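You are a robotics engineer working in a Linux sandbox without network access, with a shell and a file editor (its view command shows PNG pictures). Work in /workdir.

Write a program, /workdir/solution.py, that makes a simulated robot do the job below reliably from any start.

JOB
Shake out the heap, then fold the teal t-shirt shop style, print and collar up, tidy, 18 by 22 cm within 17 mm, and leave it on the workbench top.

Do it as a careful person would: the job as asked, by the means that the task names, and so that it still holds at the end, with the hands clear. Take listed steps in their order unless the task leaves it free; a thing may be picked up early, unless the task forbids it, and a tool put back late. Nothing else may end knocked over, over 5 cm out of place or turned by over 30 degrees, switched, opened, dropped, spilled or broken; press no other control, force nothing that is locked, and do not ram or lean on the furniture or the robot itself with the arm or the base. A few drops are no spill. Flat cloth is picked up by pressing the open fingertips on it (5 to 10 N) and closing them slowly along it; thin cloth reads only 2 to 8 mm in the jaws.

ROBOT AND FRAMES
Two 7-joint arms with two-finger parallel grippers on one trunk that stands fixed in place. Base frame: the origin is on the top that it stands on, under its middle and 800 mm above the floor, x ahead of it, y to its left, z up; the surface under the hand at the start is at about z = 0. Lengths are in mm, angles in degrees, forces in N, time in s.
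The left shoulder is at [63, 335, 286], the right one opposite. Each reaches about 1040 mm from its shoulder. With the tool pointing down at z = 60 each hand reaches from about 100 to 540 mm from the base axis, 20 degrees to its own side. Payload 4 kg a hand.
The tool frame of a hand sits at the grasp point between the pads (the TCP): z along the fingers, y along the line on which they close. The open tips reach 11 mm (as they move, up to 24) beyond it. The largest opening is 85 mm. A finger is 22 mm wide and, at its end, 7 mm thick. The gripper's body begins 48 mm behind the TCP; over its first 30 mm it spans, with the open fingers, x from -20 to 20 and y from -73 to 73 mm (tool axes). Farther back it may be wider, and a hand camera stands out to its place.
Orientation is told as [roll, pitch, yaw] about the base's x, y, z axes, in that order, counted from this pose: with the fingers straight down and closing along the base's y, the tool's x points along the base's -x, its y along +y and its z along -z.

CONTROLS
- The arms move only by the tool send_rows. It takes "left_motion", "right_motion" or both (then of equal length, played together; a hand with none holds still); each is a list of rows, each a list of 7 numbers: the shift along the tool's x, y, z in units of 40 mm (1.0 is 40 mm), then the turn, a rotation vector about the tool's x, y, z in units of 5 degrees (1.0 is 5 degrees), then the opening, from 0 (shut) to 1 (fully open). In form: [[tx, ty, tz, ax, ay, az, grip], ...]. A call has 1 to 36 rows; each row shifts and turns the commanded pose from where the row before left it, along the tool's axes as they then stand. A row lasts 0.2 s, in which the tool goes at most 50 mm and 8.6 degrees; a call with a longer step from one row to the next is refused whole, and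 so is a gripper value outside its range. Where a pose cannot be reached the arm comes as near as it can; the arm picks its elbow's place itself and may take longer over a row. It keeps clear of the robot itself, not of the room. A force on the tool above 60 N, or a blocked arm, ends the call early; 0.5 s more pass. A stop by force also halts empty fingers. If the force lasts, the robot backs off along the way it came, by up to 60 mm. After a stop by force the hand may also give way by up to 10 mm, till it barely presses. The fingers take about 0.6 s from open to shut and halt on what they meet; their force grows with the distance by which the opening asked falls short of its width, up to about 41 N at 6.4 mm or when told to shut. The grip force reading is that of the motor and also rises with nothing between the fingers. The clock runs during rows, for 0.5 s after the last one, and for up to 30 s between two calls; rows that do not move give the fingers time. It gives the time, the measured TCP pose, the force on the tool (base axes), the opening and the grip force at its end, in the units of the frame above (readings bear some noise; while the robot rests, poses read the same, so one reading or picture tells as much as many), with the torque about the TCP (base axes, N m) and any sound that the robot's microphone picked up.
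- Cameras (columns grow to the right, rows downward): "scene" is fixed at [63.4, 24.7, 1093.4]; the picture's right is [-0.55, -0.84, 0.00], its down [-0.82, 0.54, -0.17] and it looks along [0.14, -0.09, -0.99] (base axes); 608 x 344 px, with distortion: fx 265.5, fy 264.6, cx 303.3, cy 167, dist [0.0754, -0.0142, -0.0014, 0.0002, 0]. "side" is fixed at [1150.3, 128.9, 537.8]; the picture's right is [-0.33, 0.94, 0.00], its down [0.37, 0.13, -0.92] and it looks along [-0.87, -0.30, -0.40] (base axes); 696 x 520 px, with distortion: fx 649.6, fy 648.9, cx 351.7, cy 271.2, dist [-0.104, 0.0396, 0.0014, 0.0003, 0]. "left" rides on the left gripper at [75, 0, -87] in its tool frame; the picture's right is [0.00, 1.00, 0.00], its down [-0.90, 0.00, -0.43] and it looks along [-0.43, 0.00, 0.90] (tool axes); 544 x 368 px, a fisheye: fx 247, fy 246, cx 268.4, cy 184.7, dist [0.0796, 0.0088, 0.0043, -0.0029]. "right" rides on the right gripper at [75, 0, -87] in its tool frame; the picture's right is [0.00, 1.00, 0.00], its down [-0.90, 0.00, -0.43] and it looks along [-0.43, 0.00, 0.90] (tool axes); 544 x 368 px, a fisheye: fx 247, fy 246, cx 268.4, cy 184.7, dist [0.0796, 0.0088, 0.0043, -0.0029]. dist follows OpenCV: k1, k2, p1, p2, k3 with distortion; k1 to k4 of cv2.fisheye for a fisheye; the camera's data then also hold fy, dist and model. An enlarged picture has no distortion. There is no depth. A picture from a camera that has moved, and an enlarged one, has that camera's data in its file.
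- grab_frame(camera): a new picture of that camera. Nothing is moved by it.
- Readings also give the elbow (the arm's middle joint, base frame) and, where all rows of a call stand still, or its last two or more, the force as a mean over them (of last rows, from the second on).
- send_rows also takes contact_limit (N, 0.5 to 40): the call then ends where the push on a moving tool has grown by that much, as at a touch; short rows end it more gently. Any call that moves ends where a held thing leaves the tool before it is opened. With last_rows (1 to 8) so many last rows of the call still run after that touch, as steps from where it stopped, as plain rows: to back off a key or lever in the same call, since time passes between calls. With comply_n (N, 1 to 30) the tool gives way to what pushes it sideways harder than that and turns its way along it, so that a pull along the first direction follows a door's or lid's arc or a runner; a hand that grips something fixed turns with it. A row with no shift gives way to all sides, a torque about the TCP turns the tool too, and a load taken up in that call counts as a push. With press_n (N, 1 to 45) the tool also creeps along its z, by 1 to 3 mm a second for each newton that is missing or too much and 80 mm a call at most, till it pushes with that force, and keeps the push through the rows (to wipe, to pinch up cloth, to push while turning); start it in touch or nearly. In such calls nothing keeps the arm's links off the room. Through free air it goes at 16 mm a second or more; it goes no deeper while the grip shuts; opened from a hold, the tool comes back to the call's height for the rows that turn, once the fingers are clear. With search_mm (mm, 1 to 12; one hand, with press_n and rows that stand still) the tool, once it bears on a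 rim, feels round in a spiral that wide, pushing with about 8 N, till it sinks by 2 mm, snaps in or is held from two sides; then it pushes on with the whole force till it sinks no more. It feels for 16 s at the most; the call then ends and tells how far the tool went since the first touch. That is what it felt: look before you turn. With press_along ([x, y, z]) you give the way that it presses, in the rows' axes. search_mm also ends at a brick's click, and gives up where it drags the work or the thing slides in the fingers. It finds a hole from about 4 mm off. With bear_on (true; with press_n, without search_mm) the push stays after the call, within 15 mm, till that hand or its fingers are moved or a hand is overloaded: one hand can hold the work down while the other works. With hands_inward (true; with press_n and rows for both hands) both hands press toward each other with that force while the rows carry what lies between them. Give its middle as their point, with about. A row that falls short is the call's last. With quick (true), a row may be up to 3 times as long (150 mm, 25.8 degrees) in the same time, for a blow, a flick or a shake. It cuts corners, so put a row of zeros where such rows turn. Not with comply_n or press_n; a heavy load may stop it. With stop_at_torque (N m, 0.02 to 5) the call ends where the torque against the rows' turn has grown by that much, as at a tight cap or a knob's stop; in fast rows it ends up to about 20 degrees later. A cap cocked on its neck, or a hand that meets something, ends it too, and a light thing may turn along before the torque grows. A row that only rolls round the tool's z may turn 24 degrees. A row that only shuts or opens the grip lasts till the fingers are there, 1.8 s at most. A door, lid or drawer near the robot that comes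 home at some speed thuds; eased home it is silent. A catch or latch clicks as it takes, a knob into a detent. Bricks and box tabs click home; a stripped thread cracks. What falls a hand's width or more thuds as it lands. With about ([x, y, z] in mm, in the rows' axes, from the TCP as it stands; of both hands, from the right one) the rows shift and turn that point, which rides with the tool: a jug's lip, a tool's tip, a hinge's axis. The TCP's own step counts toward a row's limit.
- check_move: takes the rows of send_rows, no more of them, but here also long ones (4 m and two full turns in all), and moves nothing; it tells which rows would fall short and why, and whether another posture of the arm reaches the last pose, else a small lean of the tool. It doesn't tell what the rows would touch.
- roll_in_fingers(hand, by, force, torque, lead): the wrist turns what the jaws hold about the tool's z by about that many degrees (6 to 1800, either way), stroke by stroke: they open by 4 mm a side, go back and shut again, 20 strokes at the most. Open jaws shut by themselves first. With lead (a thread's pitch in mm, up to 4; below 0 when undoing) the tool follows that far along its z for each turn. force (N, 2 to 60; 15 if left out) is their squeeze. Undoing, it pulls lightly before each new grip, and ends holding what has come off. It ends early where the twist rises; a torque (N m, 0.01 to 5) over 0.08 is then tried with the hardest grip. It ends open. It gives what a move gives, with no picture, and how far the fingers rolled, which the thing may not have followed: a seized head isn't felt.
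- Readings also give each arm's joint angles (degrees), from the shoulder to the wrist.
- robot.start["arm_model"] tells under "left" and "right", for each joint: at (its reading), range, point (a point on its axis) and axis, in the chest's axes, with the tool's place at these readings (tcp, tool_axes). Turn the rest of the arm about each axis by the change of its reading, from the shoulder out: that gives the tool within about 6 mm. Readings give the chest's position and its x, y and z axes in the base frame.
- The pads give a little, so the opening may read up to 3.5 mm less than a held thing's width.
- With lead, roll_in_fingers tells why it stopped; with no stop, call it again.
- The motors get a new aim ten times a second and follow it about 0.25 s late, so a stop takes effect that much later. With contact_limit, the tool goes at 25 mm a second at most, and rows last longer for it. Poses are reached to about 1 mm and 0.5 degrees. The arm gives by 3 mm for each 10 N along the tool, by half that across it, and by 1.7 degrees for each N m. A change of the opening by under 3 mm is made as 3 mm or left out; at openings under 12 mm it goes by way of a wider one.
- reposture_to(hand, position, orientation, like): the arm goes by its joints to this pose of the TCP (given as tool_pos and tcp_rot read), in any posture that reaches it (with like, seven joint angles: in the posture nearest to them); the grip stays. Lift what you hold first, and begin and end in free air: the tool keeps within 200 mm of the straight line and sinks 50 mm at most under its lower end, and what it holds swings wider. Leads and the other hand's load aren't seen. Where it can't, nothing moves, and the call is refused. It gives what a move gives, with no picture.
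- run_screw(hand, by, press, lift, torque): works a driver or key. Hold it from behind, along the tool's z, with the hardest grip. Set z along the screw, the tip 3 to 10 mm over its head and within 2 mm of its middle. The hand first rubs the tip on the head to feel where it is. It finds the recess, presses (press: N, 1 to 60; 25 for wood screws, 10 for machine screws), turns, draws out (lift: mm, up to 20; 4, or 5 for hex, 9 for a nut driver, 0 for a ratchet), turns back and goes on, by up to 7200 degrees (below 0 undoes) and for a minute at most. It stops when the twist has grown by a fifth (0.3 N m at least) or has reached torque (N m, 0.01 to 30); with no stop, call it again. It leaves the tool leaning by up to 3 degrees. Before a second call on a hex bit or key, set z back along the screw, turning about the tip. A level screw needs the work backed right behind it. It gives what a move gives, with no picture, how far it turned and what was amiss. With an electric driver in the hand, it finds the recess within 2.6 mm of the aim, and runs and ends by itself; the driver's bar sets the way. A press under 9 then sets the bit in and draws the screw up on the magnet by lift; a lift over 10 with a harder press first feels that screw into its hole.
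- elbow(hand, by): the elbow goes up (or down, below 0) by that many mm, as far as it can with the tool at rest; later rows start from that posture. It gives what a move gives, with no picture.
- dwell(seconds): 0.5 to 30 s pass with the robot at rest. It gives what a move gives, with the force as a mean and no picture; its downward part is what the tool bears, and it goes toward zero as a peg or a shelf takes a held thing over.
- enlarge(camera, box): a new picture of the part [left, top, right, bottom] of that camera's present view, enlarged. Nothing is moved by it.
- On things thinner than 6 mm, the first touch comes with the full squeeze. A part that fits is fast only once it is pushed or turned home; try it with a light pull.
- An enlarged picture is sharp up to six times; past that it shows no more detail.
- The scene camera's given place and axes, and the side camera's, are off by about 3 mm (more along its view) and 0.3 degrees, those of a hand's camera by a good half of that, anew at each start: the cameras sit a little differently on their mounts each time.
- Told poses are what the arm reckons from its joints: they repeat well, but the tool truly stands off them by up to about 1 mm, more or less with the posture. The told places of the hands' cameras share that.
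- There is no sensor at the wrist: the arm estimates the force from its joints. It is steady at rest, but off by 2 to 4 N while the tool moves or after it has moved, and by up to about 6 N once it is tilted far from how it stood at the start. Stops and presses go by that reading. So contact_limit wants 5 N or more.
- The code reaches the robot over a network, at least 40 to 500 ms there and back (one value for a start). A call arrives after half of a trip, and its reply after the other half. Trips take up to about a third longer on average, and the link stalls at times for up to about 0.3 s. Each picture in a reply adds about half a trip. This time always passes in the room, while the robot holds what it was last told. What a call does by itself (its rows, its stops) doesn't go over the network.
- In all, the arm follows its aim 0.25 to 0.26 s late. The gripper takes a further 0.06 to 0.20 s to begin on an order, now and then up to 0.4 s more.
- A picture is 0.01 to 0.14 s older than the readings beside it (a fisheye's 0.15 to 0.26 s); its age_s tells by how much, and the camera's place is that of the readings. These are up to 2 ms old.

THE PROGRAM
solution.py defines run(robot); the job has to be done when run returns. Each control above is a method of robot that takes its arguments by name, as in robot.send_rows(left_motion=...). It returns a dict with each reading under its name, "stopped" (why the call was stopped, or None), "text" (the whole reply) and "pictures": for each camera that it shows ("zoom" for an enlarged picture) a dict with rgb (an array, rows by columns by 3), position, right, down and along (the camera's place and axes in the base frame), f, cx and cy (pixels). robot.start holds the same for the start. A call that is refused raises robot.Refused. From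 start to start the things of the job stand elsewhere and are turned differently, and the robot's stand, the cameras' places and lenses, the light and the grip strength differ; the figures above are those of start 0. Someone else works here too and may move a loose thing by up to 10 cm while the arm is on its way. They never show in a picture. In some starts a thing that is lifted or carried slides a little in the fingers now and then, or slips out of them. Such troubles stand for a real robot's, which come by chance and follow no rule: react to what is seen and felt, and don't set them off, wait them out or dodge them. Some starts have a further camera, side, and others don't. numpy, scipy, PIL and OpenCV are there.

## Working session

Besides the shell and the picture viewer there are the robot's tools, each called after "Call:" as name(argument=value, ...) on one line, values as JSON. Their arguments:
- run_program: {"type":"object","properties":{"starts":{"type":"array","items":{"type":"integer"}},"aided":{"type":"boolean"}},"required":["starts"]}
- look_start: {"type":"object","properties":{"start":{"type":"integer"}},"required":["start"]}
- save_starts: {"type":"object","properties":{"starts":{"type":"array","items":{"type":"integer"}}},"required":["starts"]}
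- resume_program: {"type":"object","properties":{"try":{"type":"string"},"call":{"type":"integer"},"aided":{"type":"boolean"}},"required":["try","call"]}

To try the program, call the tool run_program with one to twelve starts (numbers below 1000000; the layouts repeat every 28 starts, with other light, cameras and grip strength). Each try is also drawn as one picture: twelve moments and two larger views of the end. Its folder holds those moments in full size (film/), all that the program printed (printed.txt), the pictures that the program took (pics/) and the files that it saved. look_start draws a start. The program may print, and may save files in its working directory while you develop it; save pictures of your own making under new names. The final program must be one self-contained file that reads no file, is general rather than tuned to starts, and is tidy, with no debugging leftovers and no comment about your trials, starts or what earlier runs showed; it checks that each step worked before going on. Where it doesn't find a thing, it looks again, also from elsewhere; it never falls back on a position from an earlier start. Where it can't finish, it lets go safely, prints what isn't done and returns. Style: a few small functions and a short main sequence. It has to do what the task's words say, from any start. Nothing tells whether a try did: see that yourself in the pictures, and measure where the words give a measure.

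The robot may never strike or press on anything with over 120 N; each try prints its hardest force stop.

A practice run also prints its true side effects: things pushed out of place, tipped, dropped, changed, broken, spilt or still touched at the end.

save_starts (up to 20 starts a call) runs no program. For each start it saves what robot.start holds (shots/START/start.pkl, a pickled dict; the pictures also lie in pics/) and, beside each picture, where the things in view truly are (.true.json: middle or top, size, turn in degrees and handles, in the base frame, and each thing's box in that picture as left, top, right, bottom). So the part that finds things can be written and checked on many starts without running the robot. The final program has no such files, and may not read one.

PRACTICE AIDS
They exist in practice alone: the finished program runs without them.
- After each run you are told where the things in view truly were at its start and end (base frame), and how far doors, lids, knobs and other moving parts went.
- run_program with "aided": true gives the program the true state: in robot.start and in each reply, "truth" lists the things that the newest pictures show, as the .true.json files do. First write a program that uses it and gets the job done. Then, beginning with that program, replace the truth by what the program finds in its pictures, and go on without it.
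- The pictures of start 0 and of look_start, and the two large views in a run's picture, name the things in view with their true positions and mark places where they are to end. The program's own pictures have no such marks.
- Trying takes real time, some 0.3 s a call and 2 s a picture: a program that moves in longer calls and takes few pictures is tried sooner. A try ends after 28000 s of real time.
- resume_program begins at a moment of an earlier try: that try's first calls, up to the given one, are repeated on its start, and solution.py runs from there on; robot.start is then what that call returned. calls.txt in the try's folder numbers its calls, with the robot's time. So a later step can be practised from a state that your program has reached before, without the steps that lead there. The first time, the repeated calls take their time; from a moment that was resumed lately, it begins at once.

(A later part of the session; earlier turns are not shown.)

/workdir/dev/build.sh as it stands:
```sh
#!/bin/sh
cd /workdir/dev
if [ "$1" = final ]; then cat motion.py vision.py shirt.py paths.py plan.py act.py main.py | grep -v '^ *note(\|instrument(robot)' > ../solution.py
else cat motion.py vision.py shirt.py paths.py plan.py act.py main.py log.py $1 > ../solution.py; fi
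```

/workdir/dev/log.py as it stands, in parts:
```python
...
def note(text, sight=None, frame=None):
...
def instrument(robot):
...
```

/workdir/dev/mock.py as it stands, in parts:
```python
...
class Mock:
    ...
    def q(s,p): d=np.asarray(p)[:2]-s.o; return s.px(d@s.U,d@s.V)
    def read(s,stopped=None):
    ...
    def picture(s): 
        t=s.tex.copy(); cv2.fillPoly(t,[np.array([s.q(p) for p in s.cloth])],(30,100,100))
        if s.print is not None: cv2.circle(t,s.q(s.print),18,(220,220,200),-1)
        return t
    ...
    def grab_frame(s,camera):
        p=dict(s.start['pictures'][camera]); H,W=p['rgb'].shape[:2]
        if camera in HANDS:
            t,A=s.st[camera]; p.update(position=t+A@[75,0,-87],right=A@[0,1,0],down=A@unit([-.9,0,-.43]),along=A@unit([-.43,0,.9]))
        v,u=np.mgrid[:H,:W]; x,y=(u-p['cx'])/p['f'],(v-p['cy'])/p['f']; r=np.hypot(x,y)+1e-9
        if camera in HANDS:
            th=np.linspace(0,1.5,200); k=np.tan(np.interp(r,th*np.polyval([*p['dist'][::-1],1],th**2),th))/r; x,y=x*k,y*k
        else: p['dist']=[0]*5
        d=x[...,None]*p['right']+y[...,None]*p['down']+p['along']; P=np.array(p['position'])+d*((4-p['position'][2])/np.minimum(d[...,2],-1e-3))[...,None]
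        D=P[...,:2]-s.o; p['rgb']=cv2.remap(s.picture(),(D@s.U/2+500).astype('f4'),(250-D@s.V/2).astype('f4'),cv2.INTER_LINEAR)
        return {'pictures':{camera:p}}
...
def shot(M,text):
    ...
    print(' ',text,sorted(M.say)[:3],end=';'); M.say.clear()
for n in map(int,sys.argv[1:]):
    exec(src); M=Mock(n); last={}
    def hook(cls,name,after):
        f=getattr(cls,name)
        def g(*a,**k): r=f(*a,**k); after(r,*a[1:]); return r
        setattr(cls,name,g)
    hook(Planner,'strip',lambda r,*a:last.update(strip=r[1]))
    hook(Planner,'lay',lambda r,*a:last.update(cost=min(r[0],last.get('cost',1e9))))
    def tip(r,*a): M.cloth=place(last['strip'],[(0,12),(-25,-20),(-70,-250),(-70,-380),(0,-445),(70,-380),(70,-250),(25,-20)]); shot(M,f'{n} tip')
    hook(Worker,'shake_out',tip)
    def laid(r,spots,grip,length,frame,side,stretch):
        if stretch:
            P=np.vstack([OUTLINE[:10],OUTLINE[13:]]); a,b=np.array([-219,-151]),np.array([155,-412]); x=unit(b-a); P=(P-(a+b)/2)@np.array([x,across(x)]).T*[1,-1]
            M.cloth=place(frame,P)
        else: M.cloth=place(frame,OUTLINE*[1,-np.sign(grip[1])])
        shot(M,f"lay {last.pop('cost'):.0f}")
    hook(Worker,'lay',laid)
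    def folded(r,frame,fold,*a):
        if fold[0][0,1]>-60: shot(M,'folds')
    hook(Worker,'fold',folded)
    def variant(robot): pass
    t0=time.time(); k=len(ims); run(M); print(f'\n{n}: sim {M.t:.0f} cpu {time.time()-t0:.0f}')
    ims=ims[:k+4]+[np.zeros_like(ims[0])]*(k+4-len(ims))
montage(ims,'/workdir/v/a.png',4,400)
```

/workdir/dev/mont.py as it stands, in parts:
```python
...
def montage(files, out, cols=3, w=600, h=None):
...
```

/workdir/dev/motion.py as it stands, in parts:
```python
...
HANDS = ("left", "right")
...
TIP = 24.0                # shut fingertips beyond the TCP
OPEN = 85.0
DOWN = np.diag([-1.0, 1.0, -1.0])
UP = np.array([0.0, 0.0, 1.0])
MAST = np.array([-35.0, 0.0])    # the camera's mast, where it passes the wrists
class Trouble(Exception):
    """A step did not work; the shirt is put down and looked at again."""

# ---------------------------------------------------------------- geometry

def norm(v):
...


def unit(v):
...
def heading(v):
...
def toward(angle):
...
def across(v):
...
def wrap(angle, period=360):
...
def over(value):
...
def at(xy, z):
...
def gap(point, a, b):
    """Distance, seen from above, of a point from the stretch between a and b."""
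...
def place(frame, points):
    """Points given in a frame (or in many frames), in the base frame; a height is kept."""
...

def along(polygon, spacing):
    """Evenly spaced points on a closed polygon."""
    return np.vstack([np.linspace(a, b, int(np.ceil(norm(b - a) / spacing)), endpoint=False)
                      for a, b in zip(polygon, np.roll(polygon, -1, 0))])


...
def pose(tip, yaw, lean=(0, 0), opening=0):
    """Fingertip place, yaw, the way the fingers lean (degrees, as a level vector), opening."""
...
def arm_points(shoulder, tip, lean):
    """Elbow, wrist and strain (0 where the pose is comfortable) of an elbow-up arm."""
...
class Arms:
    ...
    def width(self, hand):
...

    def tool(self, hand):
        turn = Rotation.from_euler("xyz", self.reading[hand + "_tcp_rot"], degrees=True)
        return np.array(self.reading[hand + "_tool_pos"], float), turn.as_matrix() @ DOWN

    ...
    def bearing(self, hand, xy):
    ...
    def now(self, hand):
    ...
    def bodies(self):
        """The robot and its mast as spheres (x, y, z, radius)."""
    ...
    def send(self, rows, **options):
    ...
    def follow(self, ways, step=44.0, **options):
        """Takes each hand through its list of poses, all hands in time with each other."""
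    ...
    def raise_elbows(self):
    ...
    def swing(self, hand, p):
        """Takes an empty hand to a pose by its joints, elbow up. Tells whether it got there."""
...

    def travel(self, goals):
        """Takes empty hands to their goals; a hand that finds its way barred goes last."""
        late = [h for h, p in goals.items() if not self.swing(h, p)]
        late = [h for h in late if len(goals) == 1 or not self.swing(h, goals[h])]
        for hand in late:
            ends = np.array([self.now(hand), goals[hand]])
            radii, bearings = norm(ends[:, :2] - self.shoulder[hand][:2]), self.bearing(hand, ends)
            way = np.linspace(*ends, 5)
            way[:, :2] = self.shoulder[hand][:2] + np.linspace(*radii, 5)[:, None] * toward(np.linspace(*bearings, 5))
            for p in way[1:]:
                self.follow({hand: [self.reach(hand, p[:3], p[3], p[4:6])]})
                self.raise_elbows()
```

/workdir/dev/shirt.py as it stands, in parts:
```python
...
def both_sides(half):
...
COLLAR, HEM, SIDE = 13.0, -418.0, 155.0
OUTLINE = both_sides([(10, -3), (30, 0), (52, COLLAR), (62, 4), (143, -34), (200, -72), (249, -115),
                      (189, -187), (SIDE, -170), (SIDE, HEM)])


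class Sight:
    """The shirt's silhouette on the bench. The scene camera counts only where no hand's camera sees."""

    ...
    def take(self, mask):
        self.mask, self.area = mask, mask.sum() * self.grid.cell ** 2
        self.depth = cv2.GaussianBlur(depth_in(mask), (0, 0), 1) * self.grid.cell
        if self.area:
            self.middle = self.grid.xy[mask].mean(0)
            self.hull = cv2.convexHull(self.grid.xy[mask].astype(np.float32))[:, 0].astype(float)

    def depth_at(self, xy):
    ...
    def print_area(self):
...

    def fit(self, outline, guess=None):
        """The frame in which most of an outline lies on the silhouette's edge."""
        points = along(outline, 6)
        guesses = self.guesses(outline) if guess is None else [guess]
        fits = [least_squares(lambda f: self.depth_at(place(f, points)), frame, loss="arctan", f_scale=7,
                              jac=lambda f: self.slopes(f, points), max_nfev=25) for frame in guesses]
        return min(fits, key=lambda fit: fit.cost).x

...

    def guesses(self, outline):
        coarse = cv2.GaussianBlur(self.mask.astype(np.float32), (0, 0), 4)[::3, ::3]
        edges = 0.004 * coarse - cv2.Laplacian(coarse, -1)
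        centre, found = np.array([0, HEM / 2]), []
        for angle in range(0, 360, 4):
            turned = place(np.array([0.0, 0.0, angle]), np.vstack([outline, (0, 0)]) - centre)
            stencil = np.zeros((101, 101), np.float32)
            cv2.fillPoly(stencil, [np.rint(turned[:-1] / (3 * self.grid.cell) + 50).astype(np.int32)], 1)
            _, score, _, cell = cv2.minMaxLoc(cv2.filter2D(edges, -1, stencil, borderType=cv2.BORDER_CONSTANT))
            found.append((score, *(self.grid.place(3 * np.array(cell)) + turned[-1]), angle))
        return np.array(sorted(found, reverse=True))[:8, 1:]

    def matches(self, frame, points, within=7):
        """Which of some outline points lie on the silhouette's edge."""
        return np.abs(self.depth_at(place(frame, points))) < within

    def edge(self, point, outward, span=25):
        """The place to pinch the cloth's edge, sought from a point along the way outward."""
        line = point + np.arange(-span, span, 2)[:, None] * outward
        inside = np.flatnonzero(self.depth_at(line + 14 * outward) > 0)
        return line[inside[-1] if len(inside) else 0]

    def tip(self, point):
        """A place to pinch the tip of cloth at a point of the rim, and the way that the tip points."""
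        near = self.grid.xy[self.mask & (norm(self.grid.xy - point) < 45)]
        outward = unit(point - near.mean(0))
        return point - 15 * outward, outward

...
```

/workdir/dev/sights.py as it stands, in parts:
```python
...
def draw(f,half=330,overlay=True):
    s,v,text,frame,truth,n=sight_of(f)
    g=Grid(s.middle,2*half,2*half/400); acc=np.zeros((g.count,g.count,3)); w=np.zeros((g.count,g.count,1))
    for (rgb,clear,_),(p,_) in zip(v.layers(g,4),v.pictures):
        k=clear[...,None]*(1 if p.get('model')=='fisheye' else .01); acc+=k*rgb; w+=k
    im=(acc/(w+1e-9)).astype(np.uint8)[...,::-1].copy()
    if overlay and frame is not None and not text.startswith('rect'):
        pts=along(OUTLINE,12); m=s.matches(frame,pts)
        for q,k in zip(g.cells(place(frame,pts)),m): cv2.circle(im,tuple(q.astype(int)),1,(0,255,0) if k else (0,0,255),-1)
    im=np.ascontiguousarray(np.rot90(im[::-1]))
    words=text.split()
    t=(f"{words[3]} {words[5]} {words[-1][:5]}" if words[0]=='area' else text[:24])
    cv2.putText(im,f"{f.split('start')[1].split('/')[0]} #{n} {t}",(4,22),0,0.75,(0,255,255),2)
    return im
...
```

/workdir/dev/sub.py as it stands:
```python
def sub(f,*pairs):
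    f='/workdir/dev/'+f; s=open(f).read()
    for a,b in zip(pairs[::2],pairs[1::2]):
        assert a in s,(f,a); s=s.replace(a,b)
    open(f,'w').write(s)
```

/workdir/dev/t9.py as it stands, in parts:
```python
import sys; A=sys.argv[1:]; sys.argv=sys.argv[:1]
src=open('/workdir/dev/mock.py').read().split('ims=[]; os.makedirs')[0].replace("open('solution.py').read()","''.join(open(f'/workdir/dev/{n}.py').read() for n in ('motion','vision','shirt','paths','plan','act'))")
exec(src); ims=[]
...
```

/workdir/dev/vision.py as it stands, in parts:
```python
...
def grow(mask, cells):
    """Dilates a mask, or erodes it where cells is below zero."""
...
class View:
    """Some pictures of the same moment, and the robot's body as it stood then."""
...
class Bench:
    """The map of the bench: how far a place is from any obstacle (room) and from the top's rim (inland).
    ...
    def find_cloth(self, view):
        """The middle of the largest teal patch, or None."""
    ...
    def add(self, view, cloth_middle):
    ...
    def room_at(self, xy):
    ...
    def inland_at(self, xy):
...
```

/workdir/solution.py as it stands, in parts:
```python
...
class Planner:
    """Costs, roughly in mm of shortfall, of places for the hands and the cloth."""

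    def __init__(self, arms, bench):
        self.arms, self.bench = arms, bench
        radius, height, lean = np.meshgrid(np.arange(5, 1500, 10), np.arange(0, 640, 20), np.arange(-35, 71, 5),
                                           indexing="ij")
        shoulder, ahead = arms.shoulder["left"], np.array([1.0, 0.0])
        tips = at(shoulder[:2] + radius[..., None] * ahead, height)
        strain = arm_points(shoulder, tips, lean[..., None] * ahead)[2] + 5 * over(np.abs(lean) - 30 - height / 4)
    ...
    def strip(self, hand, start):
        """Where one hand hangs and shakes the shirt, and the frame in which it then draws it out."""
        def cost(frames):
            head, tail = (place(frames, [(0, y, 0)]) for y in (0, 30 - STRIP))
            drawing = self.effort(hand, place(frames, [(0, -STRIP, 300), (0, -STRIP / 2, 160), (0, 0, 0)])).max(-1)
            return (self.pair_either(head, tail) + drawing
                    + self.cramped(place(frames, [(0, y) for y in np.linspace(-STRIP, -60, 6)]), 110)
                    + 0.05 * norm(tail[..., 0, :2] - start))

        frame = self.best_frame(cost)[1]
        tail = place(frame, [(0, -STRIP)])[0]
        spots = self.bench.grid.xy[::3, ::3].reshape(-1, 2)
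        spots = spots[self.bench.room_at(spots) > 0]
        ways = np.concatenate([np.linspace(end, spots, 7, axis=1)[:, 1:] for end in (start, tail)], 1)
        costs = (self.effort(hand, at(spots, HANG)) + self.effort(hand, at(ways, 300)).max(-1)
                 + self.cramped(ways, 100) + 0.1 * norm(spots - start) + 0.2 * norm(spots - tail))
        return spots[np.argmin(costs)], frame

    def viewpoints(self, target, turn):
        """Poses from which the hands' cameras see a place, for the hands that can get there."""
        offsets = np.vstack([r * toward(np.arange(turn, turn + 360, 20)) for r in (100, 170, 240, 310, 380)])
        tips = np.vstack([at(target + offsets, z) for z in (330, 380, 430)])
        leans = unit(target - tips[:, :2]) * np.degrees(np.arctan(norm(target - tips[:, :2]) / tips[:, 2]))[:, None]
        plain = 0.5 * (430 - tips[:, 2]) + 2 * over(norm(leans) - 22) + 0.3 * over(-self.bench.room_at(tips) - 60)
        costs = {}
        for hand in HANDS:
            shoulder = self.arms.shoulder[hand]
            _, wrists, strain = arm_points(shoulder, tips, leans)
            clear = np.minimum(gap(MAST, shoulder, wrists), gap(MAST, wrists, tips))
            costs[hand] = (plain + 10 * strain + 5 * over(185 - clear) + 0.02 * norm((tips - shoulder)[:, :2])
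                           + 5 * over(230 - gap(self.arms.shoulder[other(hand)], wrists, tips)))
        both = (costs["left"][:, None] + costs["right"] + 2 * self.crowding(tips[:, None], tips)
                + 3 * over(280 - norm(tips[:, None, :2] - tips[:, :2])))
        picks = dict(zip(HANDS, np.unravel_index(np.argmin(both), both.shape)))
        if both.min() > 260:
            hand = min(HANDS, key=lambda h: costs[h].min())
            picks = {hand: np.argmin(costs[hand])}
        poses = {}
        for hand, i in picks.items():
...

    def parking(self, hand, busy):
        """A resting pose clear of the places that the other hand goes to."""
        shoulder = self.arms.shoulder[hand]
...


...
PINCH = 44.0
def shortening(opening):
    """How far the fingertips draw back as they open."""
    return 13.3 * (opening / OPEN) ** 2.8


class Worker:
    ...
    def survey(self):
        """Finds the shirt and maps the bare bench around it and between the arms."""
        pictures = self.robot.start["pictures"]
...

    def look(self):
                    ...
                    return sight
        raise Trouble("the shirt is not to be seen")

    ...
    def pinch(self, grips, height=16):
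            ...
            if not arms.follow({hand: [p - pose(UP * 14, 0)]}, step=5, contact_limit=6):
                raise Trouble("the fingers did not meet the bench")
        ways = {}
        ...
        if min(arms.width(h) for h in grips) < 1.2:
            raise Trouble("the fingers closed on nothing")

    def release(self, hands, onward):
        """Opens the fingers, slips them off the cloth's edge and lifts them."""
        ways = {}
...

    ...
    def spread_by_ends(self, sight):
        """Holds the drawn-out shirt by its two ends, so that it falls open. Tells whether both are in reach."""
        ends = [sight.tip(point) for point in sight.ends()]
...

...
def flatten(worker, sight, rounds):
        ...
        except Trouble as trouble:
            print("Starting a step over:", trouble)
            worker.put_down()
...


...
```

View /workdir/v/a.png

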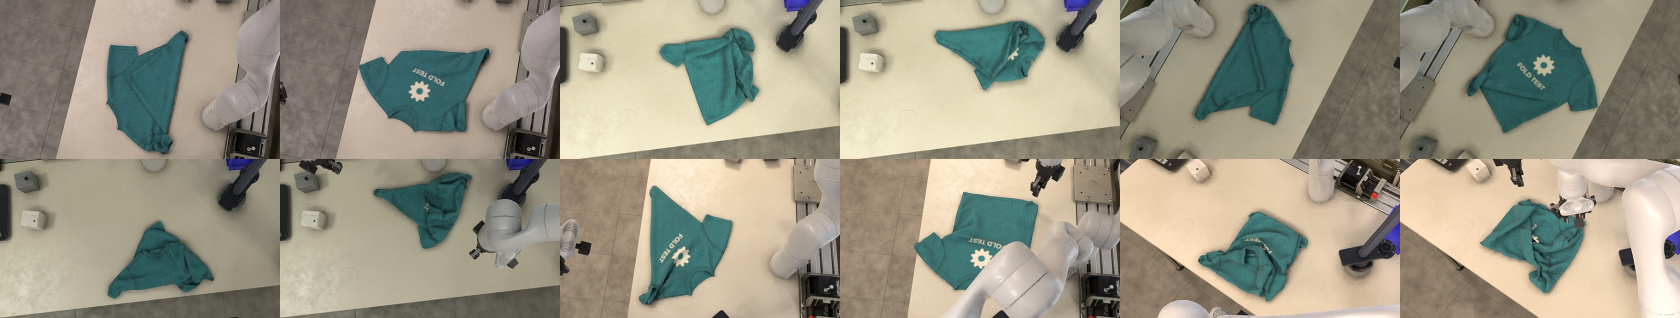

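```bash
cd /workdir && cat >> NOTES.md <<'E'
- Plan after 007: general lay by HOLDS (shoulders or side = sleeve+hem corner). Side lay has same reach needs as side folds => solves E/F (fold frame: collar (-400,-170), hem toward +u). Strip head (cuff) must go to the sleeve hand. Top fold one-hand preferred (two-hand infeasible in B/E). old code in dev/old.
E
cat > dev/paths.py <<'E'


# ---------------------------------------------------------------- paths, in the cloth's frame

WIDTH, LENGTH, TOLERANCE = 180.0, 220.0, 17.0
STRIP, HANG = 480.0, 540.0    # the shirt's length when it hangs from a tip, and the hand's height then
SIDE_BEND, TOP_BEND = 9.0, 18.0    # cloth that a fold's bend takes up

# Places on the outline, each with the way outward there.
SLEEVE = np.array([(235, -117), (1, 0)])
SLEEVE_TOP = np.array([(215, -85), (0.66, 0.75)])
HEM_CORNER = np.array([(SIDE, HEM), (0.71, -0.71)])
HEM_SIDE = np.array([(SIDE, HEM + 20), (1, 0)])
SHOULDER = np.array([(122, -24), (0.42, 0.91)])
NECK = np.array([(0, -3), (0, 1)])
MIRROR = np.array([-1, 1])


def laying(grips, shape):
    """Both hands' paths from where the cloth hangs from two grips to where it lies drawn out."""
    onward = across(unit(grips[0] - grips[1]))
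    onward *= np.sign((grips[0] - shape.mean(0)) @ onward)
    length = ((grips[0] - shape) @ onward).max()
    behind = np.array([length + 30, length - 20, length / 2, 0, -35])
    return [at(grip - behind[:, None] * onward, np.maximum(behind, 10)) for grip in grips]


def turning(start, end):
    """Both hands' paths between two pairs of places, as if they held a bar, and the bar's turn on the way."""
    share = np.linspace(0, 1, 6)[1:-1]
    first, last = (pair[0][..., None, :2] - pair[1][..., None, :2] for pair in (start, end))
    turns = wrap(heading(last) - heading(first)) * share
    half = ((1 - share) * norm(first) + share * norm(last))[..., None] * toward(heading(first) + turns) / 2
    middle = sum(weight[:, None] * at(pair[0] + pair[1], pair[0][..., 2] * 2)[..., None, :] / 2
                 for weight, pair in ((1 - share, start), (share, end)))
    return middle + at(half, 0), middle - at(half, 0), turns


def arc(start, end, landing):
    angles = np.linspace(0.5, np.pi, 7)
    share = (1 - np.cos(angles)) / 2
    heights = 0.42 * norm(np.subtract(end, start)) * np.sin(angles) + landing * share
    return np.vstack([at(start, 0), at(np.add(start, share[:, None] * np.subtract(end, start)), heights)])


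def side_fold(grips, crease):
    """The paths that fold a side over, so that its edge ends at x = crease."""
    return [arc((x, y), (2 * crease - x + np.sign(crease) * SIDE_BEND, y), 12) for x, y in grips]


def top_fold(grips):
    """The paths that fold the collar's end down onto the hem."""
    return [arc((x, y), (x, 2 * (COLLAR - LENGTH) - y - TOP_BEND), 20) for x, y in grips]


SIDE_FOLDS = [side_fold([(side * 210, -118), (side * 141, HEM + 20)], side * WIDTH / 2) for side in (1, -1)]
TOP_FOLD = top_fold([(0, -17)])
E
cat > dev/plan.py <<'E'


# ---------------------------------------------------------------- choosing places

def other(hand):
    return HANDS[1 - HANDS.index(hand)]


def keep_off(distance, least):
    return 5 * over(least - distance) + 0.6 * over(least + 50 - distance)


class Planner:
    """Costs, roughly in mm of shortfall, of places for the hands and the cloth."""

    def __init__(self, arms, bench):
        self.arms, self.bench = arms, bench
        radius, height, lean = np.meshgrid(np.arange(5, 1500, 10), np.arange(0, 640, 20), np.arange(-35, 71, 5),
                                           indexing="ij")
        shoulder, ahead = arms.shoulder["left"], np.array([1.0, 0.0])
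        tips = at(shoulder[:2] + radius[..., None] * ahead, height)
        strain = arm_points(shoulder, tips, lean[..., None] * ahead)[2] + 5 * over(np.abs(lean) - 30 - height / 4)
        self.table = (3 * strain + np.abs(lean) * np.where(height < 100, 0.6, 0.2) + keep_off(radius, 140)).min(-1)

    def extent(self, hand, tips):
        """How far out the arm reaches, seen from above: near its base the wrist lies beyond the fingers."""
        offset = (tips - self.arms.shoulder[hand])[..., :2]
        return self.arms.shoulder[hand][:2] + unit(offset) * np.maximum(norm(offset), 275)[..., None]

    def effort(self, hand, tips):
        shoulder, extent, low = self.arms.shoulder[hand], self.extent(hand, tips), tips[..., 2] < 140
        radius = np.minimum(norm((tips - shoulder)[..., :2]), 1490)
        mast, base = (gap(post, shoulder, extent) for post in (MAST, self.arms.shoulder[other(hand)]))
        return (self.table[(radius / 10).astype(int), np.rint(tips[..., 2] / 20).astype(int)]
                + keep_off(mast, 110) + keep_off(base, 135) + low * keep_off(norm(tips[..., :2]), 125)
                + np.where(low, 3 * over(48 - self.bench.room_at(tips)), 1.5 * over(20 - self.bench.inland_at(tips)))
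                + 4 * over(-50 - self.bench.inland_at(extent)))

    def crowding(self, left, right):
        a, b = (self.arms.shoulder[h][:2] for h in HANDS)
        left, right = self.extent("left", left), self.extent("right", right)

        def parted(p, q, start, end):
            return ((p - start) * across(end - start)).sum(-1) * ((q - start) * across(end - start)).sum(-1) < 0

        apart = np.minimum(gap(left, b, right), gap(right, a, left))
        return keep_off(np.where(parted(a, left, b, right) & parted(b, right, a, left), -apart, apart), 135)

    def paths(self, *paths):
        """The cost of one path for each hand in turn: its worst point, and a little of the rest."""
        cost = self.effort("left", paths[0]) + self.effort("right", paths[1]) + self.crowding(*paths)
        return cost.max(-1) + 0.3 * cost.mean(-1)

    def shares(self, paths):
        """The ways of sharing one or two paths out among the hands, and the cost of each."""
        if len(paths) == 1:
            return [{h: paths[0]} for h in HANDS], np.array([self.effort(h, paths[0]).max(-1) for h in HANDS])
        orders = paths, paths[::-1]
        return [dict(zip(HANDS, order)) for order in orders], np.array([self.paths(*order) for order in orders])

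    def cramped(self, points, margin=15):
        short = over(margin - self.bench.room_at(points)) + over(margin - self.bench.inland_at(points))
        return 1.5 * short.max(-1) + 5 * short.mean(-1)

    def best_frame(self, cost):
        spots = self.bench.grid.xy[::6, ::6].reshape(-1, 2)
        spots = spots[(self.bench.room_at(spots) > 0) & (norm(spots - (250, 0)) < 800)]
        frames = np.vstack([at(spots, angle) for angle in np.arange(-180.0, 180, 15)])
        for step, best in ((12, 10), (4, 3)):
            nearby = np.mgrid[-2:3, -2:3, -2:3].reshape(3, -1).T * (step, step, step / 3)
            frames = (frames[np.argsort(cost(frames))[:best], None] + nearby).reshape(-1, 3)
        costs = cost(frames)
        return costs.min(), frames[np.argmin(costs)]

    def folding(self, frames):
        """The cost of all three folds of a shirt that lies in a frame."""
        return sum(self.shares([place(frames, path[[0, 2, 4, -1]]) for path in fold])[1].min(0)
                   for fold in (*SIDE_FOLDS, TOP_FOLD))

    def fold_place(self):
        """The cost of the best place for folding, and the hand that takes the sleeves there."""
        cost, frame = self.best_frame(lambda frames: self.folding(frames) + self.cramped(place(frames, COVER)))
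        return cost, HANDS[np.argmin(self.shares([place(frame, path) for path in SIDE_FOLDS[0]])[1])]

    def lay(self, held, grips, shape, then):
        """Where to lay cloth that the hands hold at two places, which are its grips in its own frame."""
        def cost(frames):
            ways = [place(frames, path) for path in laying(grips, shape)]
            leads = turning(at(held, 200), [way[..., 0, :] for way in ways])
            return (self.paths(*(np.concatenate(parts, -2) for parts in zip(leads, ways)))
                    + 0.15 * np.abs(leads[2][..., -1]) + self.cramped(place(frames, shape)) + then(frames))

        return self.best_frame(cost)

    def strip(self, hand, start, head_hand):
        """Where one hand hangs and shakes the shirt, and the frame in which it then draws it out."""
        def cost(frames):
            ends = {h: place(frames, [(0, 0 if h == head_hand else 30 - STRIP, 0)]) for h in HANDS}
            drawing = self.effort(hand, place(frames, [(0, -STRIP, 300), (0, -STRIP / 2, 160), (0, 0, 0)])).max(-1)
            return (self.paths(*ends.values()) + drawing + 0.05 * norm(ends[other(head_hand)][..., 0, :2] - start)
                    + self.cramped(place(frames, [(0, y) for y in np.linspace(-STRIP, -60, 6)]), 110))

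        frame = self.best_frame(cost)[1]
        tail = place(frame, [(0, -STRIP)])[0]
        spots = self.bench.grid.xy[::3, ::3].reshape(-1, 2)
        spots = spots[self.bench.room_at(spots) > 0]
        ways = np.concatenate([np.linspace(end, spots, 7, axis=1)[:, 1:] for end in (start, tail)], 1)
        costs = (self.effort(hand, at(spots, HANG)) + self.effort(hand, at(ways, 300)).max(-1)
                 + self.cramped(ways, 100) + 0.1 * norm(spots - start) + 0.2 * norm(spots - tail))
        return spots[np.argmin(costs)], frame

    def grip(self, hand, path, outward, turns=0, beside=None):
        """The pose for a pinch at the start of a path, given its turns and the other hand's path beside it."""
        arms, spot = self.arms, at(path[0], 0)
        swivel, lean = (grid.ravel() for grid in np.meshgrid(np.arange(-90, 91, 15), np.arange(-35, 36, 2.5)))
        middle = arms.bearing(hand, spot) + 180
        yaw = middle + wrap(heading(outward) + np.array([[90], [-90]]) + swivel - middle)
        leans = lean[:, None] * toward(yaw)
        wrist, strain = arm_points(arms.shoulder[hand], spot, leans)[1:]
        twists = np.abs(yaw[..., None] + turns - arms.bearing(hand, path) - 180).max(-1)
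        cost = 5 * strain + 0.5 * np.abs(swivel) + 0.6 * np.abs(lean) + 0.05 * twists + 0.3 * over(twists - 150)
        cost += 5 * over(np.abs(yaw - middle) - 150) + 0.03 * np.abs(yaw - middle)
        cameras = path[:, :2] - 80 * toward(yaw[..., None] + turns)
        cameras[..., 0, :] -= 2 * leans
        for post in (MAST, *arms.shoulder.values()):
            cost += 2 * over(125 - norm(cameras - post[:2]).min(-1))
        if beside is not None:
            shoulder, extents = arms.shoulder[other(hand)], self.extent(other(hand), beside)
            cost += over(190 - gap(cameras, shoulder, extents).min(-1)) + over(180 - gap(wrist, shoulder, extents[0]))
        best = np.unravel_index(np.argmin(cost), cost.shape)
        return pose(spot, yaw[best], leans[best], PINCH)

    def viewpoints(self, target, turn):
        """Poses from which the hands' cameras see a place, for the hands that can get there."""
        offsets = np.vstack([r * toward(np.arange(turn, turn + 360, 20)) for r in (100, 170, 240, 310, 380)])
        tips = np.vstack([at(target + offsets, z) for z in (330, 380, 430)])
        leans = unit(target - tips[:, :2]) * np.degrees(np.arctan(norm(target - tips[:, :2]) / tips[:, 2]))[:, None]
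        plain = 0.5 * (430 - tips[:, 2]) + 2 * over(norm(leans) - 22) + 0.3 * over(-self.bench.room_at(tips) - 60)
        costs = {}
        for hand in HANDS:
            shoulder = self.arms.shoulder[hand]
            _, wrists, strain = arm_points(shoulder, tips, leans)
            clear = np.minimum(gap(MAST, shoulder, wrists), gap(MAST, wrists, tips))
            costs[hand] = (plain + 10 * strain + 5 * over(185 - clear) + 0.02 * norm((tips - shoulder)[:, :2])
                           + 5 * over(230 - gap(self.arms.shoulder[other(hand)], wrists, tips)))
        both = (costs["left"][:, None] + costs["right"] + 4 * self.crowding(tips[:, None], tips)
                + 3 * over(280 - norm(tips[:, None, :2] - tips[:, :2])))
        picks = dict(zip(HANDS, np.unravel_index(np.argmin(both), both.shape)))
        if both.min() > 260:
            hand = min(HANDS, key=lambda h: costs[h].min())
            picks = {hand: np.argmin(costs[hand])}
        poses = {}
        for hand, i in picks.items():
            middle = self.arms.bearing(hand, tips[i]) + 180
            twist = wrap(heading(leans[i]) + 180 - middle)
            poses[hand] = pose(tips[i], middle + (twist if abs(twist) < 150 else wrap(twist, 180)), leans[i], OPEN)
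        return poses

    def parking(self, hand, busy):
        """A resting pose clear of the places that the other hand goes to."""
        shoulder = self.arms.shoulder[hand]
        spots = at(shoulder[:2] + 330 * toward(np.sign(shoulder[1]) * np.arange(-50, 101, 10)), 330)[:, None]
        apart = np.minimum(gap(spots, self.arms.shoulder[other(hand)], busy), gap(busy, shoulder, spots)).min(-1)
        costs = (3 * over(280 - apart) + 0.4 * over(-self.bench.room_at(spots[:, 0]))
                 + 0.05 * norm(spots[:, 0] - self.arms.now(hand)[:3]))
        spot = spots[np.argmin(costs), 0]
        return self.arms.reach(hand, spot, self.arms.bearing(hand, spot) + 180)
E
python3 - <<'E'
import sys; sys.path.insert(0,'/workdir/dev')
from sub import sub
s=open('/workdir/dev/motion.py').read()
a=s.index("    def travel(self, goals)")
s=s[:a]+'''    def circle(self, hand, goal):
        """Takes an empty hand to a pose on a way round its own base."""
        shoulder, ends = self.shoulder[hand][:2], np.array([self.now(hand), goal])
        way = np.linspace(*ends, 5)
        way[:, :2] = shoulder + (np.linspace(*norm(ends[:, :2] - shoulder), 5)[:, None]
                                 * toward(np.linspace(*self.bearing(hand, ends), 5)))
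        for p in way[1:]:
            self.follow({hand: [self.reach(hand, p[:3], p[3], p[4:6])]})
            self.raise_elbows()
'''
open('/workdir/dev/motion.py','w').write(s)
sub('motion.py',"OPEN = 85.0\n","OPEN, PINCH = 85.0, 44.0    # the largest opening, and the one that a pinch begins with\n",
"def along(polygon, spacing):",'''def within(frame, points):
    """Base-frame points in a frame's own coordinates."""
    return (np.asarray(points)[..., :2] - frame[:2]) @ toward(frame[2] + np.array([0, 90])).T


def along(polygon, spacing):''')
s=open('/workdir/dev/shirt.py').read()
a=s.index("    def edge(self"); b=s.index("    def tip(self")
s=s[:a]+'''    def edge(self, frame, mark):
        """The place to pinch the rim near a mark (a point and the way outward there), and that way."""
        point, outward = place(frame, mark[:1])[0], place(frame * (0, 0, 1), mark[1:])[0]
        offsets = self.rim - point
        score = offsets @ outward - (offsets @ across(outward)) ** 2 / 40 - 3 * over(norm(offsets) - 60)
        return self.rim[np.argmax(score)] - 15 * outward, outward

    def bounds(self, frame):
        """The silhouette's lowest and highest x and y in a frame."""
        rim = within(frame, self.rim)
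        return rim.min(0), rim.max(0)

    def squared(self, frame):
        """The frame, near a given one, along the sides of the silhouette's rectangle."""
        angle = frame[2] + wrap(cv2.minAreaRect(self.hull.astype(np.float32))[2] - frame[2], 90)
        low, high = self.bounds(np.array([0, 0, angle]))
        return np.append(place(np.array([0, 0, angle]), [((low[0] + high[0]) / 2, high[1] - COLLAR)])[0], angle)

'''+s[b:]
open('/workdir/dev/shirt.py','w').write(s)
sub('shirt.py',
"""(189, -187), (SIDE, -170), (SIDE, HEM)])
""","""(189, -187), (SIDE, -170), (SIDE, HEM)])
RIM = along(OUTLINE, 6)
BODY = RIM[np.where(RIM[:, 1] > -190, np.abs(RIM[:, 0]) < 120, True)]
COVER = np.vstack([along(OUTLINE, 70), np.mgrid[-80:81:80, -340:-59:70].reshape(2, -1).T])
""",
"""            self.hull = cv2.convexHull(self.grid.xy[mask].astype(np.float32))[:, 0].astype(float)""",
"""            self.rim = self.grid.xy[mask & ~grow(mask, -1)]
            self.hull = cv2.convexHull(self.rim.astype(np.float32))[:, 0].astype(float)""",
'''    def fit(self, outline, guess=None):
        """The frame in which most of an outline lies on the silhouette's edge."""
        points = along(outline, 6)
        guesses = self.guesses(outline) if guess is None else [guess]
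''','''    def fit(self, points, guess=None):
        """The frame in which most of some outline points lie on the silhouette's edge."""
        guesses = self.guesses() if guess is None else [guess]
''',
"def guesses(self, outline):","def guesses(self):","np.vstack([outline, (0, 0)])","np.vstack([OUTLINE, (0, 0)])",
'''    def matches(self, frame, points, within=7):
        """Which of some outline points lie on the silhouette's edge."""
        return np.abs(self.depth_at(place(frame, points))) < within''',
'''    def matches(self, frame, points):
        """The share of some outline points that lie on the silhouette's edge."""
        return (np.abs(self.depth_at(place(frame, points))) < 11).mean()''')
E
cat > dev/act.py <<'E'


# ---------------------------------------------------------------- handling the cloth

def shortening(opening):
    """How far the fingertips draw back as they open."""
    return 13.3 * (opening / OPEN) ** 2.8


class Worker:
    def __init__(self, robot):
        self.robot, self.arms, self.bench = robot, Arms(robot), Bench()
        self.planner = Planner(self.arms, self.bench)
        self.cloth = None
        self.pinched = []

    def travel(self, goals, busy=None):
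        """Takes empty hands to their goals. A hand without one is parked clear of the other's places."""
        arms, planner = self.arms, self.planner
        busy = np.array([p[:3] for p in goals.values()]) if busy is None else busy
        goals = {h: goals[h] if h in goals else planner.parking(h, busy) for h in HANDS}
        first, second = sorted(HANDS, key=lambda h: planner.crowding(
            *(goals[h][:3] if each == h else arms.now(each)[:3] for each in HANDS)))
        if not arms.swing(first, goals[first]):
            arms.swing(second, planner.parking(second, np.linspace(arms.now(first), goals[first], 5)[:, :3]))
            if not arms.swing(first, goals[first]):
                arms.circle(first, goals[first])
        if not arms.swing(second, goals[second]):
            arms.circle(second, goals[second])

    def view_of(self, target, turn=0):
        goals = self.planner.viewpoints(target, turn)
        self.travel(goals)
        self.arms.follow({h: [p] for h, p in goals.items()})
        return View([self.robot.grab_frame(camera=c)["pictures"][c] for c in ("scene", *goals)], self.arms.bodies())

    def survey(self):
        """Finds the shirt and maps the bare bench around it and between the arms."""
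        pictures = self.robot.start["pictures"]
        first = View([pictures[c] for c in ("scene", *HANDS)], self.arms.bodies())
        self.cloth = self.bench.find_cloth(first)
        if self.cloth is not None:
            self.bench.add(first, self.cloth)
        second = self.view_of(np.array([280.0, 0.0]))
        self.cloth = self.bench.find_cloth(second) if self.cloth is None else self.cloth
        sight = self.look()
        self.bench.add(second, self.cloth)
        return sight

    def look(self):
        for attempt, elsewhere in enumerate([(300, 0), (400, 450), (400, -450), (100, 750), (100, -750), (300, 0)]):
            with contextlib.suppress(Trouble):
                view = self.view_of(np.array(elsewhere, float) if self.cloth is None else self.cloth, 7 * attempt)
                self.cloth = self.bench.find_cloth(view)
                sight = None if self.cloth is None else Sight(view, self.cloth)
                if sight and sight.area > 12000 and sight.hidden < 0.08 + 0.1 * attempt:
                    self.cloth = sight.middle
                    self.bench.add(view, self.cloth)
                    return sight
        raise Lost("the shirt is not to be seen")

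    def worn(self, *spots):
        """A cost that keeps the hands from trying the same pinch over and over."""
        return sum(4 * over(40 - norm(spot[:2] - before)) for spot in spots for before in self.pinched)

    def pinch(self, paths, outwards, turns=0, height=18):
        """Presses the open fingertips on the cloth where the paths begin, and closes them along it."""
        arms = self.arms
        self.pinched += [path[0, :2] for path in paths.values()]
        grips = {h: self.planner.grip(h, path, outwards[h], turns, paths.get(other(h))) for h, path in paths.items()}
        self.travel({h: arms.reach(h, at(p, 150), p[3], p[4:6]) for h, p in grips.items()}, np.vstack([*paths.values()]))
        arms.follow({h: [p + pose(UP * z, 0) for z in (110, 85, 65, 48, 32, height)] for h, p in grips.items()})
        for hand, p in grips.items():
            if not arms.follow({hand: [p - pose(UP * 14, 0)]}, step=5, contact_limit=6):
                raise Trouble("the fingers did not meet the bench")
        ways = {}
        for hand in grips:
            touch = arms.now(hand)
            ways[hand] = [pose(touch[:3] + UP * (shortening(PINCH) - shortening(opening) + 0.1 * i - 1.3),
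                               touch[3], touch[4:6], opening)
                          for i, opening in enumerate(PINCH * np.array([0.8, 0.6, 0.4, 0.2, 0, 0]))]
        arms.follow(ways)
        if not all(arms.holds(h) for h in grips):
            raise Trouble("the fingers closed on nothing")
        return {h: p[3] for h, p in grips.items()}

    def carry(self, paths, yaws, **options):
        """Takes the hands along paths, each with one yaw or with one for each point."""
        ways = {h: [self.arms.reach(h, tip, yaw) for tip, yaw in zip(path, np.broadcast_to(yaws[h], len(path)))]
                for h, path in paths.items()}
        return self.arms.follow(ways, **options)

    def release(self, hands, onward):
        """Opens the fingers, slips them off the cloth's edge and lifts them."""
        ways = {}
        for hand in hands:
            p = self.arms.now(hand)
            rise = 0.4 * np.abs(p[4:6] @ toward(p[3] + 90))
            ways[hand] = [self.arms.reach(hand, p[:3] + at(onward[:2] * ahead, up), p[3], p[4:6], opening)
                          for ahead, up, opening in ((1, rise / 2, 18), (2, rise, 36), (4, rise, 36), (45, rise, 36),
                                                     (45, 150, 36))]
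        self.arms.follow(ways, step=30)

    def shake(self, hands, stroke, times):
        down = {h: np.append(self.arms.tool(h)[1].T @ (-stroke * UP / 40), [0, 0, 0, 0]) for h in hands}
        stopped = self.arms.send({h: [row.tolist(), (-row).tolist()] * times for h, row in down.items()}, quick=True)
        if stopped:
            raise Trouble(stopped)

    def let_go(self, hand):
        p = self.arms.now(hand)
        with contextlib.suppress(Trouble):
            self.arms.follow({hand: [self.arms.reach(hand, at(p, z), p[3], p[4:6], PINCH)
                                     for z in (p[2] + 2, p[2] + 4, p[2] + 6, max(p[2] + 8, 200))]})

    def put_down(self):
        """Lets go of whatever is held, low over the bare bench, and lifts the hands."""
        arms = self.arms
        first, last = sorted(HANDS, key=lambda h: (arms.holds(h), self.bench.room_at(arms.now(h))))
        self.let_go(first)
        p = arms.now(last)
        if arms.holds(last) and p[2] > 100:
            spots = self.bench.grid.xy[self.bench.room > 60]
            costs = (self.planner.effort(last, at(spots, 100)) + 0.3 * norm(spots - p[:2])
                     + over(130 - self.bench.room_at(spots)) + over(250 - norm(spots - arms.now(first)[:2])))
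            self.cloth = spots[np.argmin(costs)]
            with contextlib.suppress(Trouble):
                self.carry({last: [at(self.cloth, p[2]), at(self.cloth, 90)]}, {last: p[3]})
        self.let_go(last)

    def shake_out(self, sight, tips, head_hand):
        """Lifts the shirt by one of some tips, shakes it, and draws it out with that tip toward a given hand."""
        arms, planner = self.arms, self.planner

        def cost(choice):
            hand, point, blunt = choice
            spot = at(sight.tip(point)[0], 0)
            return planner.effort(hand, spot) + 600 * blunt - 0.3 * norm(point - sight.middle) + self.worn(spot)

        hand, point, _ = min(((h, *tip) for h in HANDS for tip in tips), key=cost)
        spot, outward = sight.tip(point)
        hang, frame = planner.strip(hand, spot, head_hand)
        tail, head = place(frame, [(0, -STRIP), (0, 0)])
        onward = unit(head - tail)
        path = np.array([at(spot, 200), at(hang, HANG), at(tail + 40 * onward, STRIP - 60),
                         at(tail + 200 * onward, 240), at(head, 10)])
        if norm(hang - tail) > 150:
            path[2:4, 2] = 250, 150
        bearings = arms.bearing(hand, path)
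        yaws = planner.grip(hand, path[-1:], onward)[3] + bearings - bearings[-1]
        yaws[0] = self.pinch({hand: path}, {hand: outward}, bearings - bearings[0], 24)[hand]
        self.carry({hand: path[:2]}, {hand: [yaws[0], bearings[1] + 180]})
        arms.raise_elbows()
        self.shake([hand], 70, 3)
        self.carry({hand: path[2:3]}, {hand: yaws[2]})
        arms.raise_elbows()
        self.carry({hand: path[3:]}, {hand: yaws[3:]}, step=36)
        self.release([hand], onward)
        self.cloth = (head + tail) / 2

    def lay(self, spots, grips, shape, frame, stretch=False, narrow=0):
        """Lifts the shirt by two places, shakes it, and lays it down drawn out in a frame."""
        arms = self.arms
        ways = np.array([place(frame, path) for path in laying(grips, shape)])
        held = at([spot for spot, _ in spots], 120)
        *leads, turns = turning(held + 80 * UP, ways[:, 0])
        paths = dict(zip(HANDS, np.concatenate([held[:, None], leads, ways], 1)))
        turns = np.concatenate([[0], turns, np.full(ways.shape[1], turns[-1] + turns[0])])
        yaws = self.pinch(paths, {h: outward for h, (_, outward) in zip(HANDS, spots)}, turns)
        self.carry({h: path[:6] for h, path in paths.items()}, {h: yaws[h] + turns[:6] for h in HANDS})
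        arms.raise_elbows()
        yaws = {h: yaws[h] + turns[-1] for h in HANDS}
        apart, onward = unit(ways[:, :1] - ways[::-1, :1]), unit(ways[0, -1] - ways[0, -2])
        if stretch:
            self.carry(dict(zip(HANDS, ways[:, :1] + 70 * apart)), yaws, step=8, contact_limit=5)
            ways += apart * (norm(arms.now("left")[:2] - arms.now("right")[:2]) - 16 - norm(grips[0] - grips[1])) / 2
            self.carry(dict(zip(HANDS, ways[:, :1])), yaws)
        self.shake(HANDS, 50, 2)
        ending = ways[:, 3:4]
        if narrow:
            ending = ending + np.concatenate([UP * up - onward * behind - narrow * inward * apart for up, behind, inward
                                              in ((140, 130, 0), (12, 30, 1), (4, 10, 1), (0, 0, 0))], 1)
        self.carry(dict(zip(HANDS, np.concatenate([ways[:, 1:3], ending], 1))), yaws, step=35)
        self.release(HANDS, onward)
        self.cloth = place(frame, shape).mean(0)

    def spread_by_ends(self, sight, head_hand):
        """Holds the drawn-out shirt by its two ends, so that it falls open. Tells whether both are in reach."""
        planner, ends = self.planner, [sight.tip(point) for point in sight.ends()]
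        cost, spots = min(((planner.paths(*(at([spot], 0) for spot, _ in order)), order)
                           for order in (ends, ends[::-1])), key=lambda option: option[0])
        if cost + self.worn(*(spot for spot, _ in spots)) > 500:
            return False
        held = np.array([spot for spot, _ in spots])
        shape = along(both_sides([(235, 0), (190, -260), (90, -310)]), 70)
        plans = []
        for side in (1, -1):
            grips = np.array([(side, 0), (-side, 0)]) * 0.46 * norm(held[0] - held[1])
            tail = np.sign(grips[HANDS.index(other(head_hand)), 0])
            later = {head_hand: [(tail * 84, -285, 0)], other(head_hand): [(tail * 235, 0, 0)]}
            then = lambda frames: 0.5 * planner.paths(*(place(frames, later[h]) for h in HANDS))
            if not SIDEWAYS:
                then = lambda frames: 0.5 * planner.shares([place(frames, [(x, -200, 0)]) for x in (140, -140)])[1].min(0)
            plans.append((*planner.lay(held, grips, shape, then), grips))
        _, frame, grips = min(plans, key=lambda plan: plan[0])
        self.lay(spots, grips, shape, frame, stretch=True)
        return True

    def lay_face_down(self, sight, frame, limit):
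        """Takes the shirt by two places that lie open and lays it on its print. Tells whether there was a way."""
        planner, plans = self.planner, []
        flip = MIRROR if sight.print_area() > 600 else 1
        for marks, extra in holds():
            spots = [sight.edge(frame, mark) for mark in marks]
            held = np.array([spot for spot, _ in spots])
            line = RIM[gap(RIM, *marks[:, 0]) < 45]
            if sight.matches(frame, line) < 0.6 or norm(within(frame, held) - marks[:, 0]).max() > 50:
                continue
            for order in ([0, 1], [1, 0]):
                reach = planner.paths(*at(held[order, None], 0)) + self.worn(*held) + extra
                if reach < limit:
                    grips = within(frame, held[order]) * flip
                    cost, goal = planner.lay(held[order], grips, COVER, lambda frames: 0.7 * planner.folding(frames))
                    plans.append((reach + cost, [spots[i] for i in order], grips, goal))
        note(f"plans {[(round(p[0]), p[2].round().tolist()) for p in plans]} limit {limit:.0f}")
        if not plans or min(plan[0] for plan in plans) > limit:
            return False
        _, spots, grips, goal = min(plans, key=lambda plan: plan[0])
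        self.lay(spots, grips, COVER, goal, narrow=NARROW * (grips[0, 0] * grips[1, 0] < 0))
        return True

    def fold(self, frame, fold):
        """Pinches the cloth where one or two paths begin and carries it over along them."""
        shares, costs = self.planner.shares([place(frame, path) for path in fold])
        paths = shares[np.argmin(costs)]
        note(f"fold cost {costs.min():.0f} from {[p[0, :2].round().tolist() for p in fold]} to {[p[-1, :2].round().tolist() for p in fold]}")
        onward = unit(np.subtract(*place(frame, fold[0][[-1, 0], :2])))
        yaws = self.pinch(paths, dict.fromkeys(paths, onward))
        self.carry({h: path[1:] for h, path in paths.items()}, yaws, step=30)
        self.release(paths, onward)
E
cat > dev/main.py <<'E'


# ---------------------------------------------------------------- the job

SIDEWAYS, NARROW, TOP_HANDS, STRICT = True, 45, 1, True
SIDE_HOLD = SLEEVE_TOP


def holds():
    """Pairs of marks to lay the shirt by, each with a cost."""
    side = np.array([SIDE_HOLD, HEM_CORNER])
    return [(np.array([SHOULDER, SHOULDER * MIRROR]), 250 * SIDEWAYS), (side, 250 * (not SIDEWAYS)), (side * MIRROR, 250 * (not SIDEWAYS))]


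def lies_flat(sight, frame):
    low, high = sight.bounds(frame)
    note(f"body {sight.matches(frame, BODY):.2f} low {low.round()} high {high.round()}")
    if not STRICT:
        return sight.matches(frame, BODY) > 0.6 and sight.print_area() < 300 and sight.area > 115000
    return sight.matches(frame, BODY) > 0.85 and min(-low[0], high[0]) > 180 and sight.print_area() < 300


def flatten(worker, sight, rounds=10):
    """Shakes the shirt out until it lies flat on its print, where it can be folded."""
    least, sleeve_hand = worker.planner.fold_place()
    head_hand = sleeve_hand if SIDEWAYS else "left"
    limit, drawn_out = 1.7 * least + 450, False
    for _ in range(rounds):
        frame = sight.fit(RIM)
        known = sight.matches(frame, RIM) > 0.45
        note(f"area {sight.area} share {sight.matches(frame, RIM):.2f} print {sight.print_area()} folding {worker.planner.folding(frame):.0f} least {least:.0f} {sleeve_hand}", sight, frame)
        if lies_flat(sight, frame) and worker.planner.folding(frame) < limit:
            return sight, frame
        try:
            if known and worker.lay_face_down(sight, frame, limit):
                drawn_out = False
            elif drawn_out and norm(np.subtract(*sight.ends())) > 400 and worker.spread_by_ends(sight, head_hand):
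                drawn_out = False
            else:
                cuffs = place(frame, [SLEEVE[0], SLEEVE[0] * MIRROR])
                tips = [(point, blunt - known * (norm(cuffs - point).min() < 50)) for point, blunt in sight.tips()]
                worker.shake_out(sight, tips, head_hand)
                drawn_out = True
        except Trouble as trouble:
            print("Starting a step over:", str(trouble)[:80])
            worker.put_down()
        sight = worker.look()
    raise Trouble("the shirt does not lie flat")


def fold_sides(worker, sight, frame):
    """Folds one side onto the back, then the other, so that the strip gets its width."""
    crease = WIDTH / 2
    for side in (1, -1):
        spots = [sight.edge(frame, mark * (side, 1))[0] for mark in (SLEEVE, HEM_SIDE)]
        worker.fold(frame, side_fold(within(frame, spots), crease))
        sight = worker.look()
        frame = sight.fit(BODY[BODY[:, 0] < 60], frame) if side == 1 else sight.squared(frame)
        low, high = sight.bounds(frame)
        note(f"rect {(high - low).round()} low {low.round()} high {high.round()} fill {sight.area / (high - low).prod():.2f}", sight, frame)
        crease = high[0] - WIDTH
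        if side == 1 and abs(high[0] - WIDTH / 2) > 20:
            raise Trouble("the first side is not folded straight")
    return sight, frame


def fold_top(worker, sight, frame):
    """Folds the collar's end down onto the hem, which turns the print up."""
    marks = [NECK] if TOP_HANDS == 1 else [np.array([(x, -3), (0, 1)]) for x in (72, -72)]
    worker.fold(frame, top_fold(within(frame, [sight.edge(frame, mark)[0] for mark in marks])))
    sight = worker.look()
    frame = sight.squared(frame)
    low, high = sight.bounds(frame)
    note(f"rect {(high - low).round()} fill {sight.area / (high - low).prod():.2f} print {sight.print_area()}", sight, frame)
    print("size", (high - low).round(), f"fill {sight.area / (high - low).prod():.2f}")


def run(robot):
    robot = instrument(robot)
    worker = Worker(robot)
    try:
        sight, frame = flatten(worker, worker.survey(), ROUNDS)
        fold_top(worker, *fold_sides(worker, sight, frame))
        robot.grab_frame(camera="side")
    except (Trouble, Lost) as trouble:
        print("Not done:", str(trouble)[:80])
        worker.put_down()


ROUNDS = 6
E
python3 - <<'E'
import sys; sys.path.insert(0,'/workdir/dev')
from sub import sub
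sub('motion.py','''# ---------------------------------------------------------------- geometry''','''class Lost(Exception):
    """The shirt cannot be found."""


# ---------------------------------------------------------------- geometry''',
'''    def tool(self, hand):''','''    def holds(self, hand):
        return self.opening[hand] < 10 and self.width(hand) > 1.2

    def tool(self, hand):''')
sub('sights.py',"m=s.matches(frame,pts)","m=np.abs(s.depth_at(place(frame,pts)))<8","""t=(f"{words[3]} {words[5]} {words[-1][:5]}" if words[0]=='area' else text[:24])""","""t=(f"{words[3]} f{words[7]}" if words[0]=='area' else text[5:17])+(f" o{truth.get('lies_open')} z{truth['top_z']:.0f}" if truth else '')""","(4,22),0,0.75","(4,22),0,0.7")
s=open('/workdir/dev/mock.py').read()
a=s.index("for n in map(int,sys.argv[1:]):")
s=s[:a]+'''for n in map(int,sys.argv[1:]):
    exec(src); M=Mock(n); last={}
    def hook(cls,name,after,before=None):
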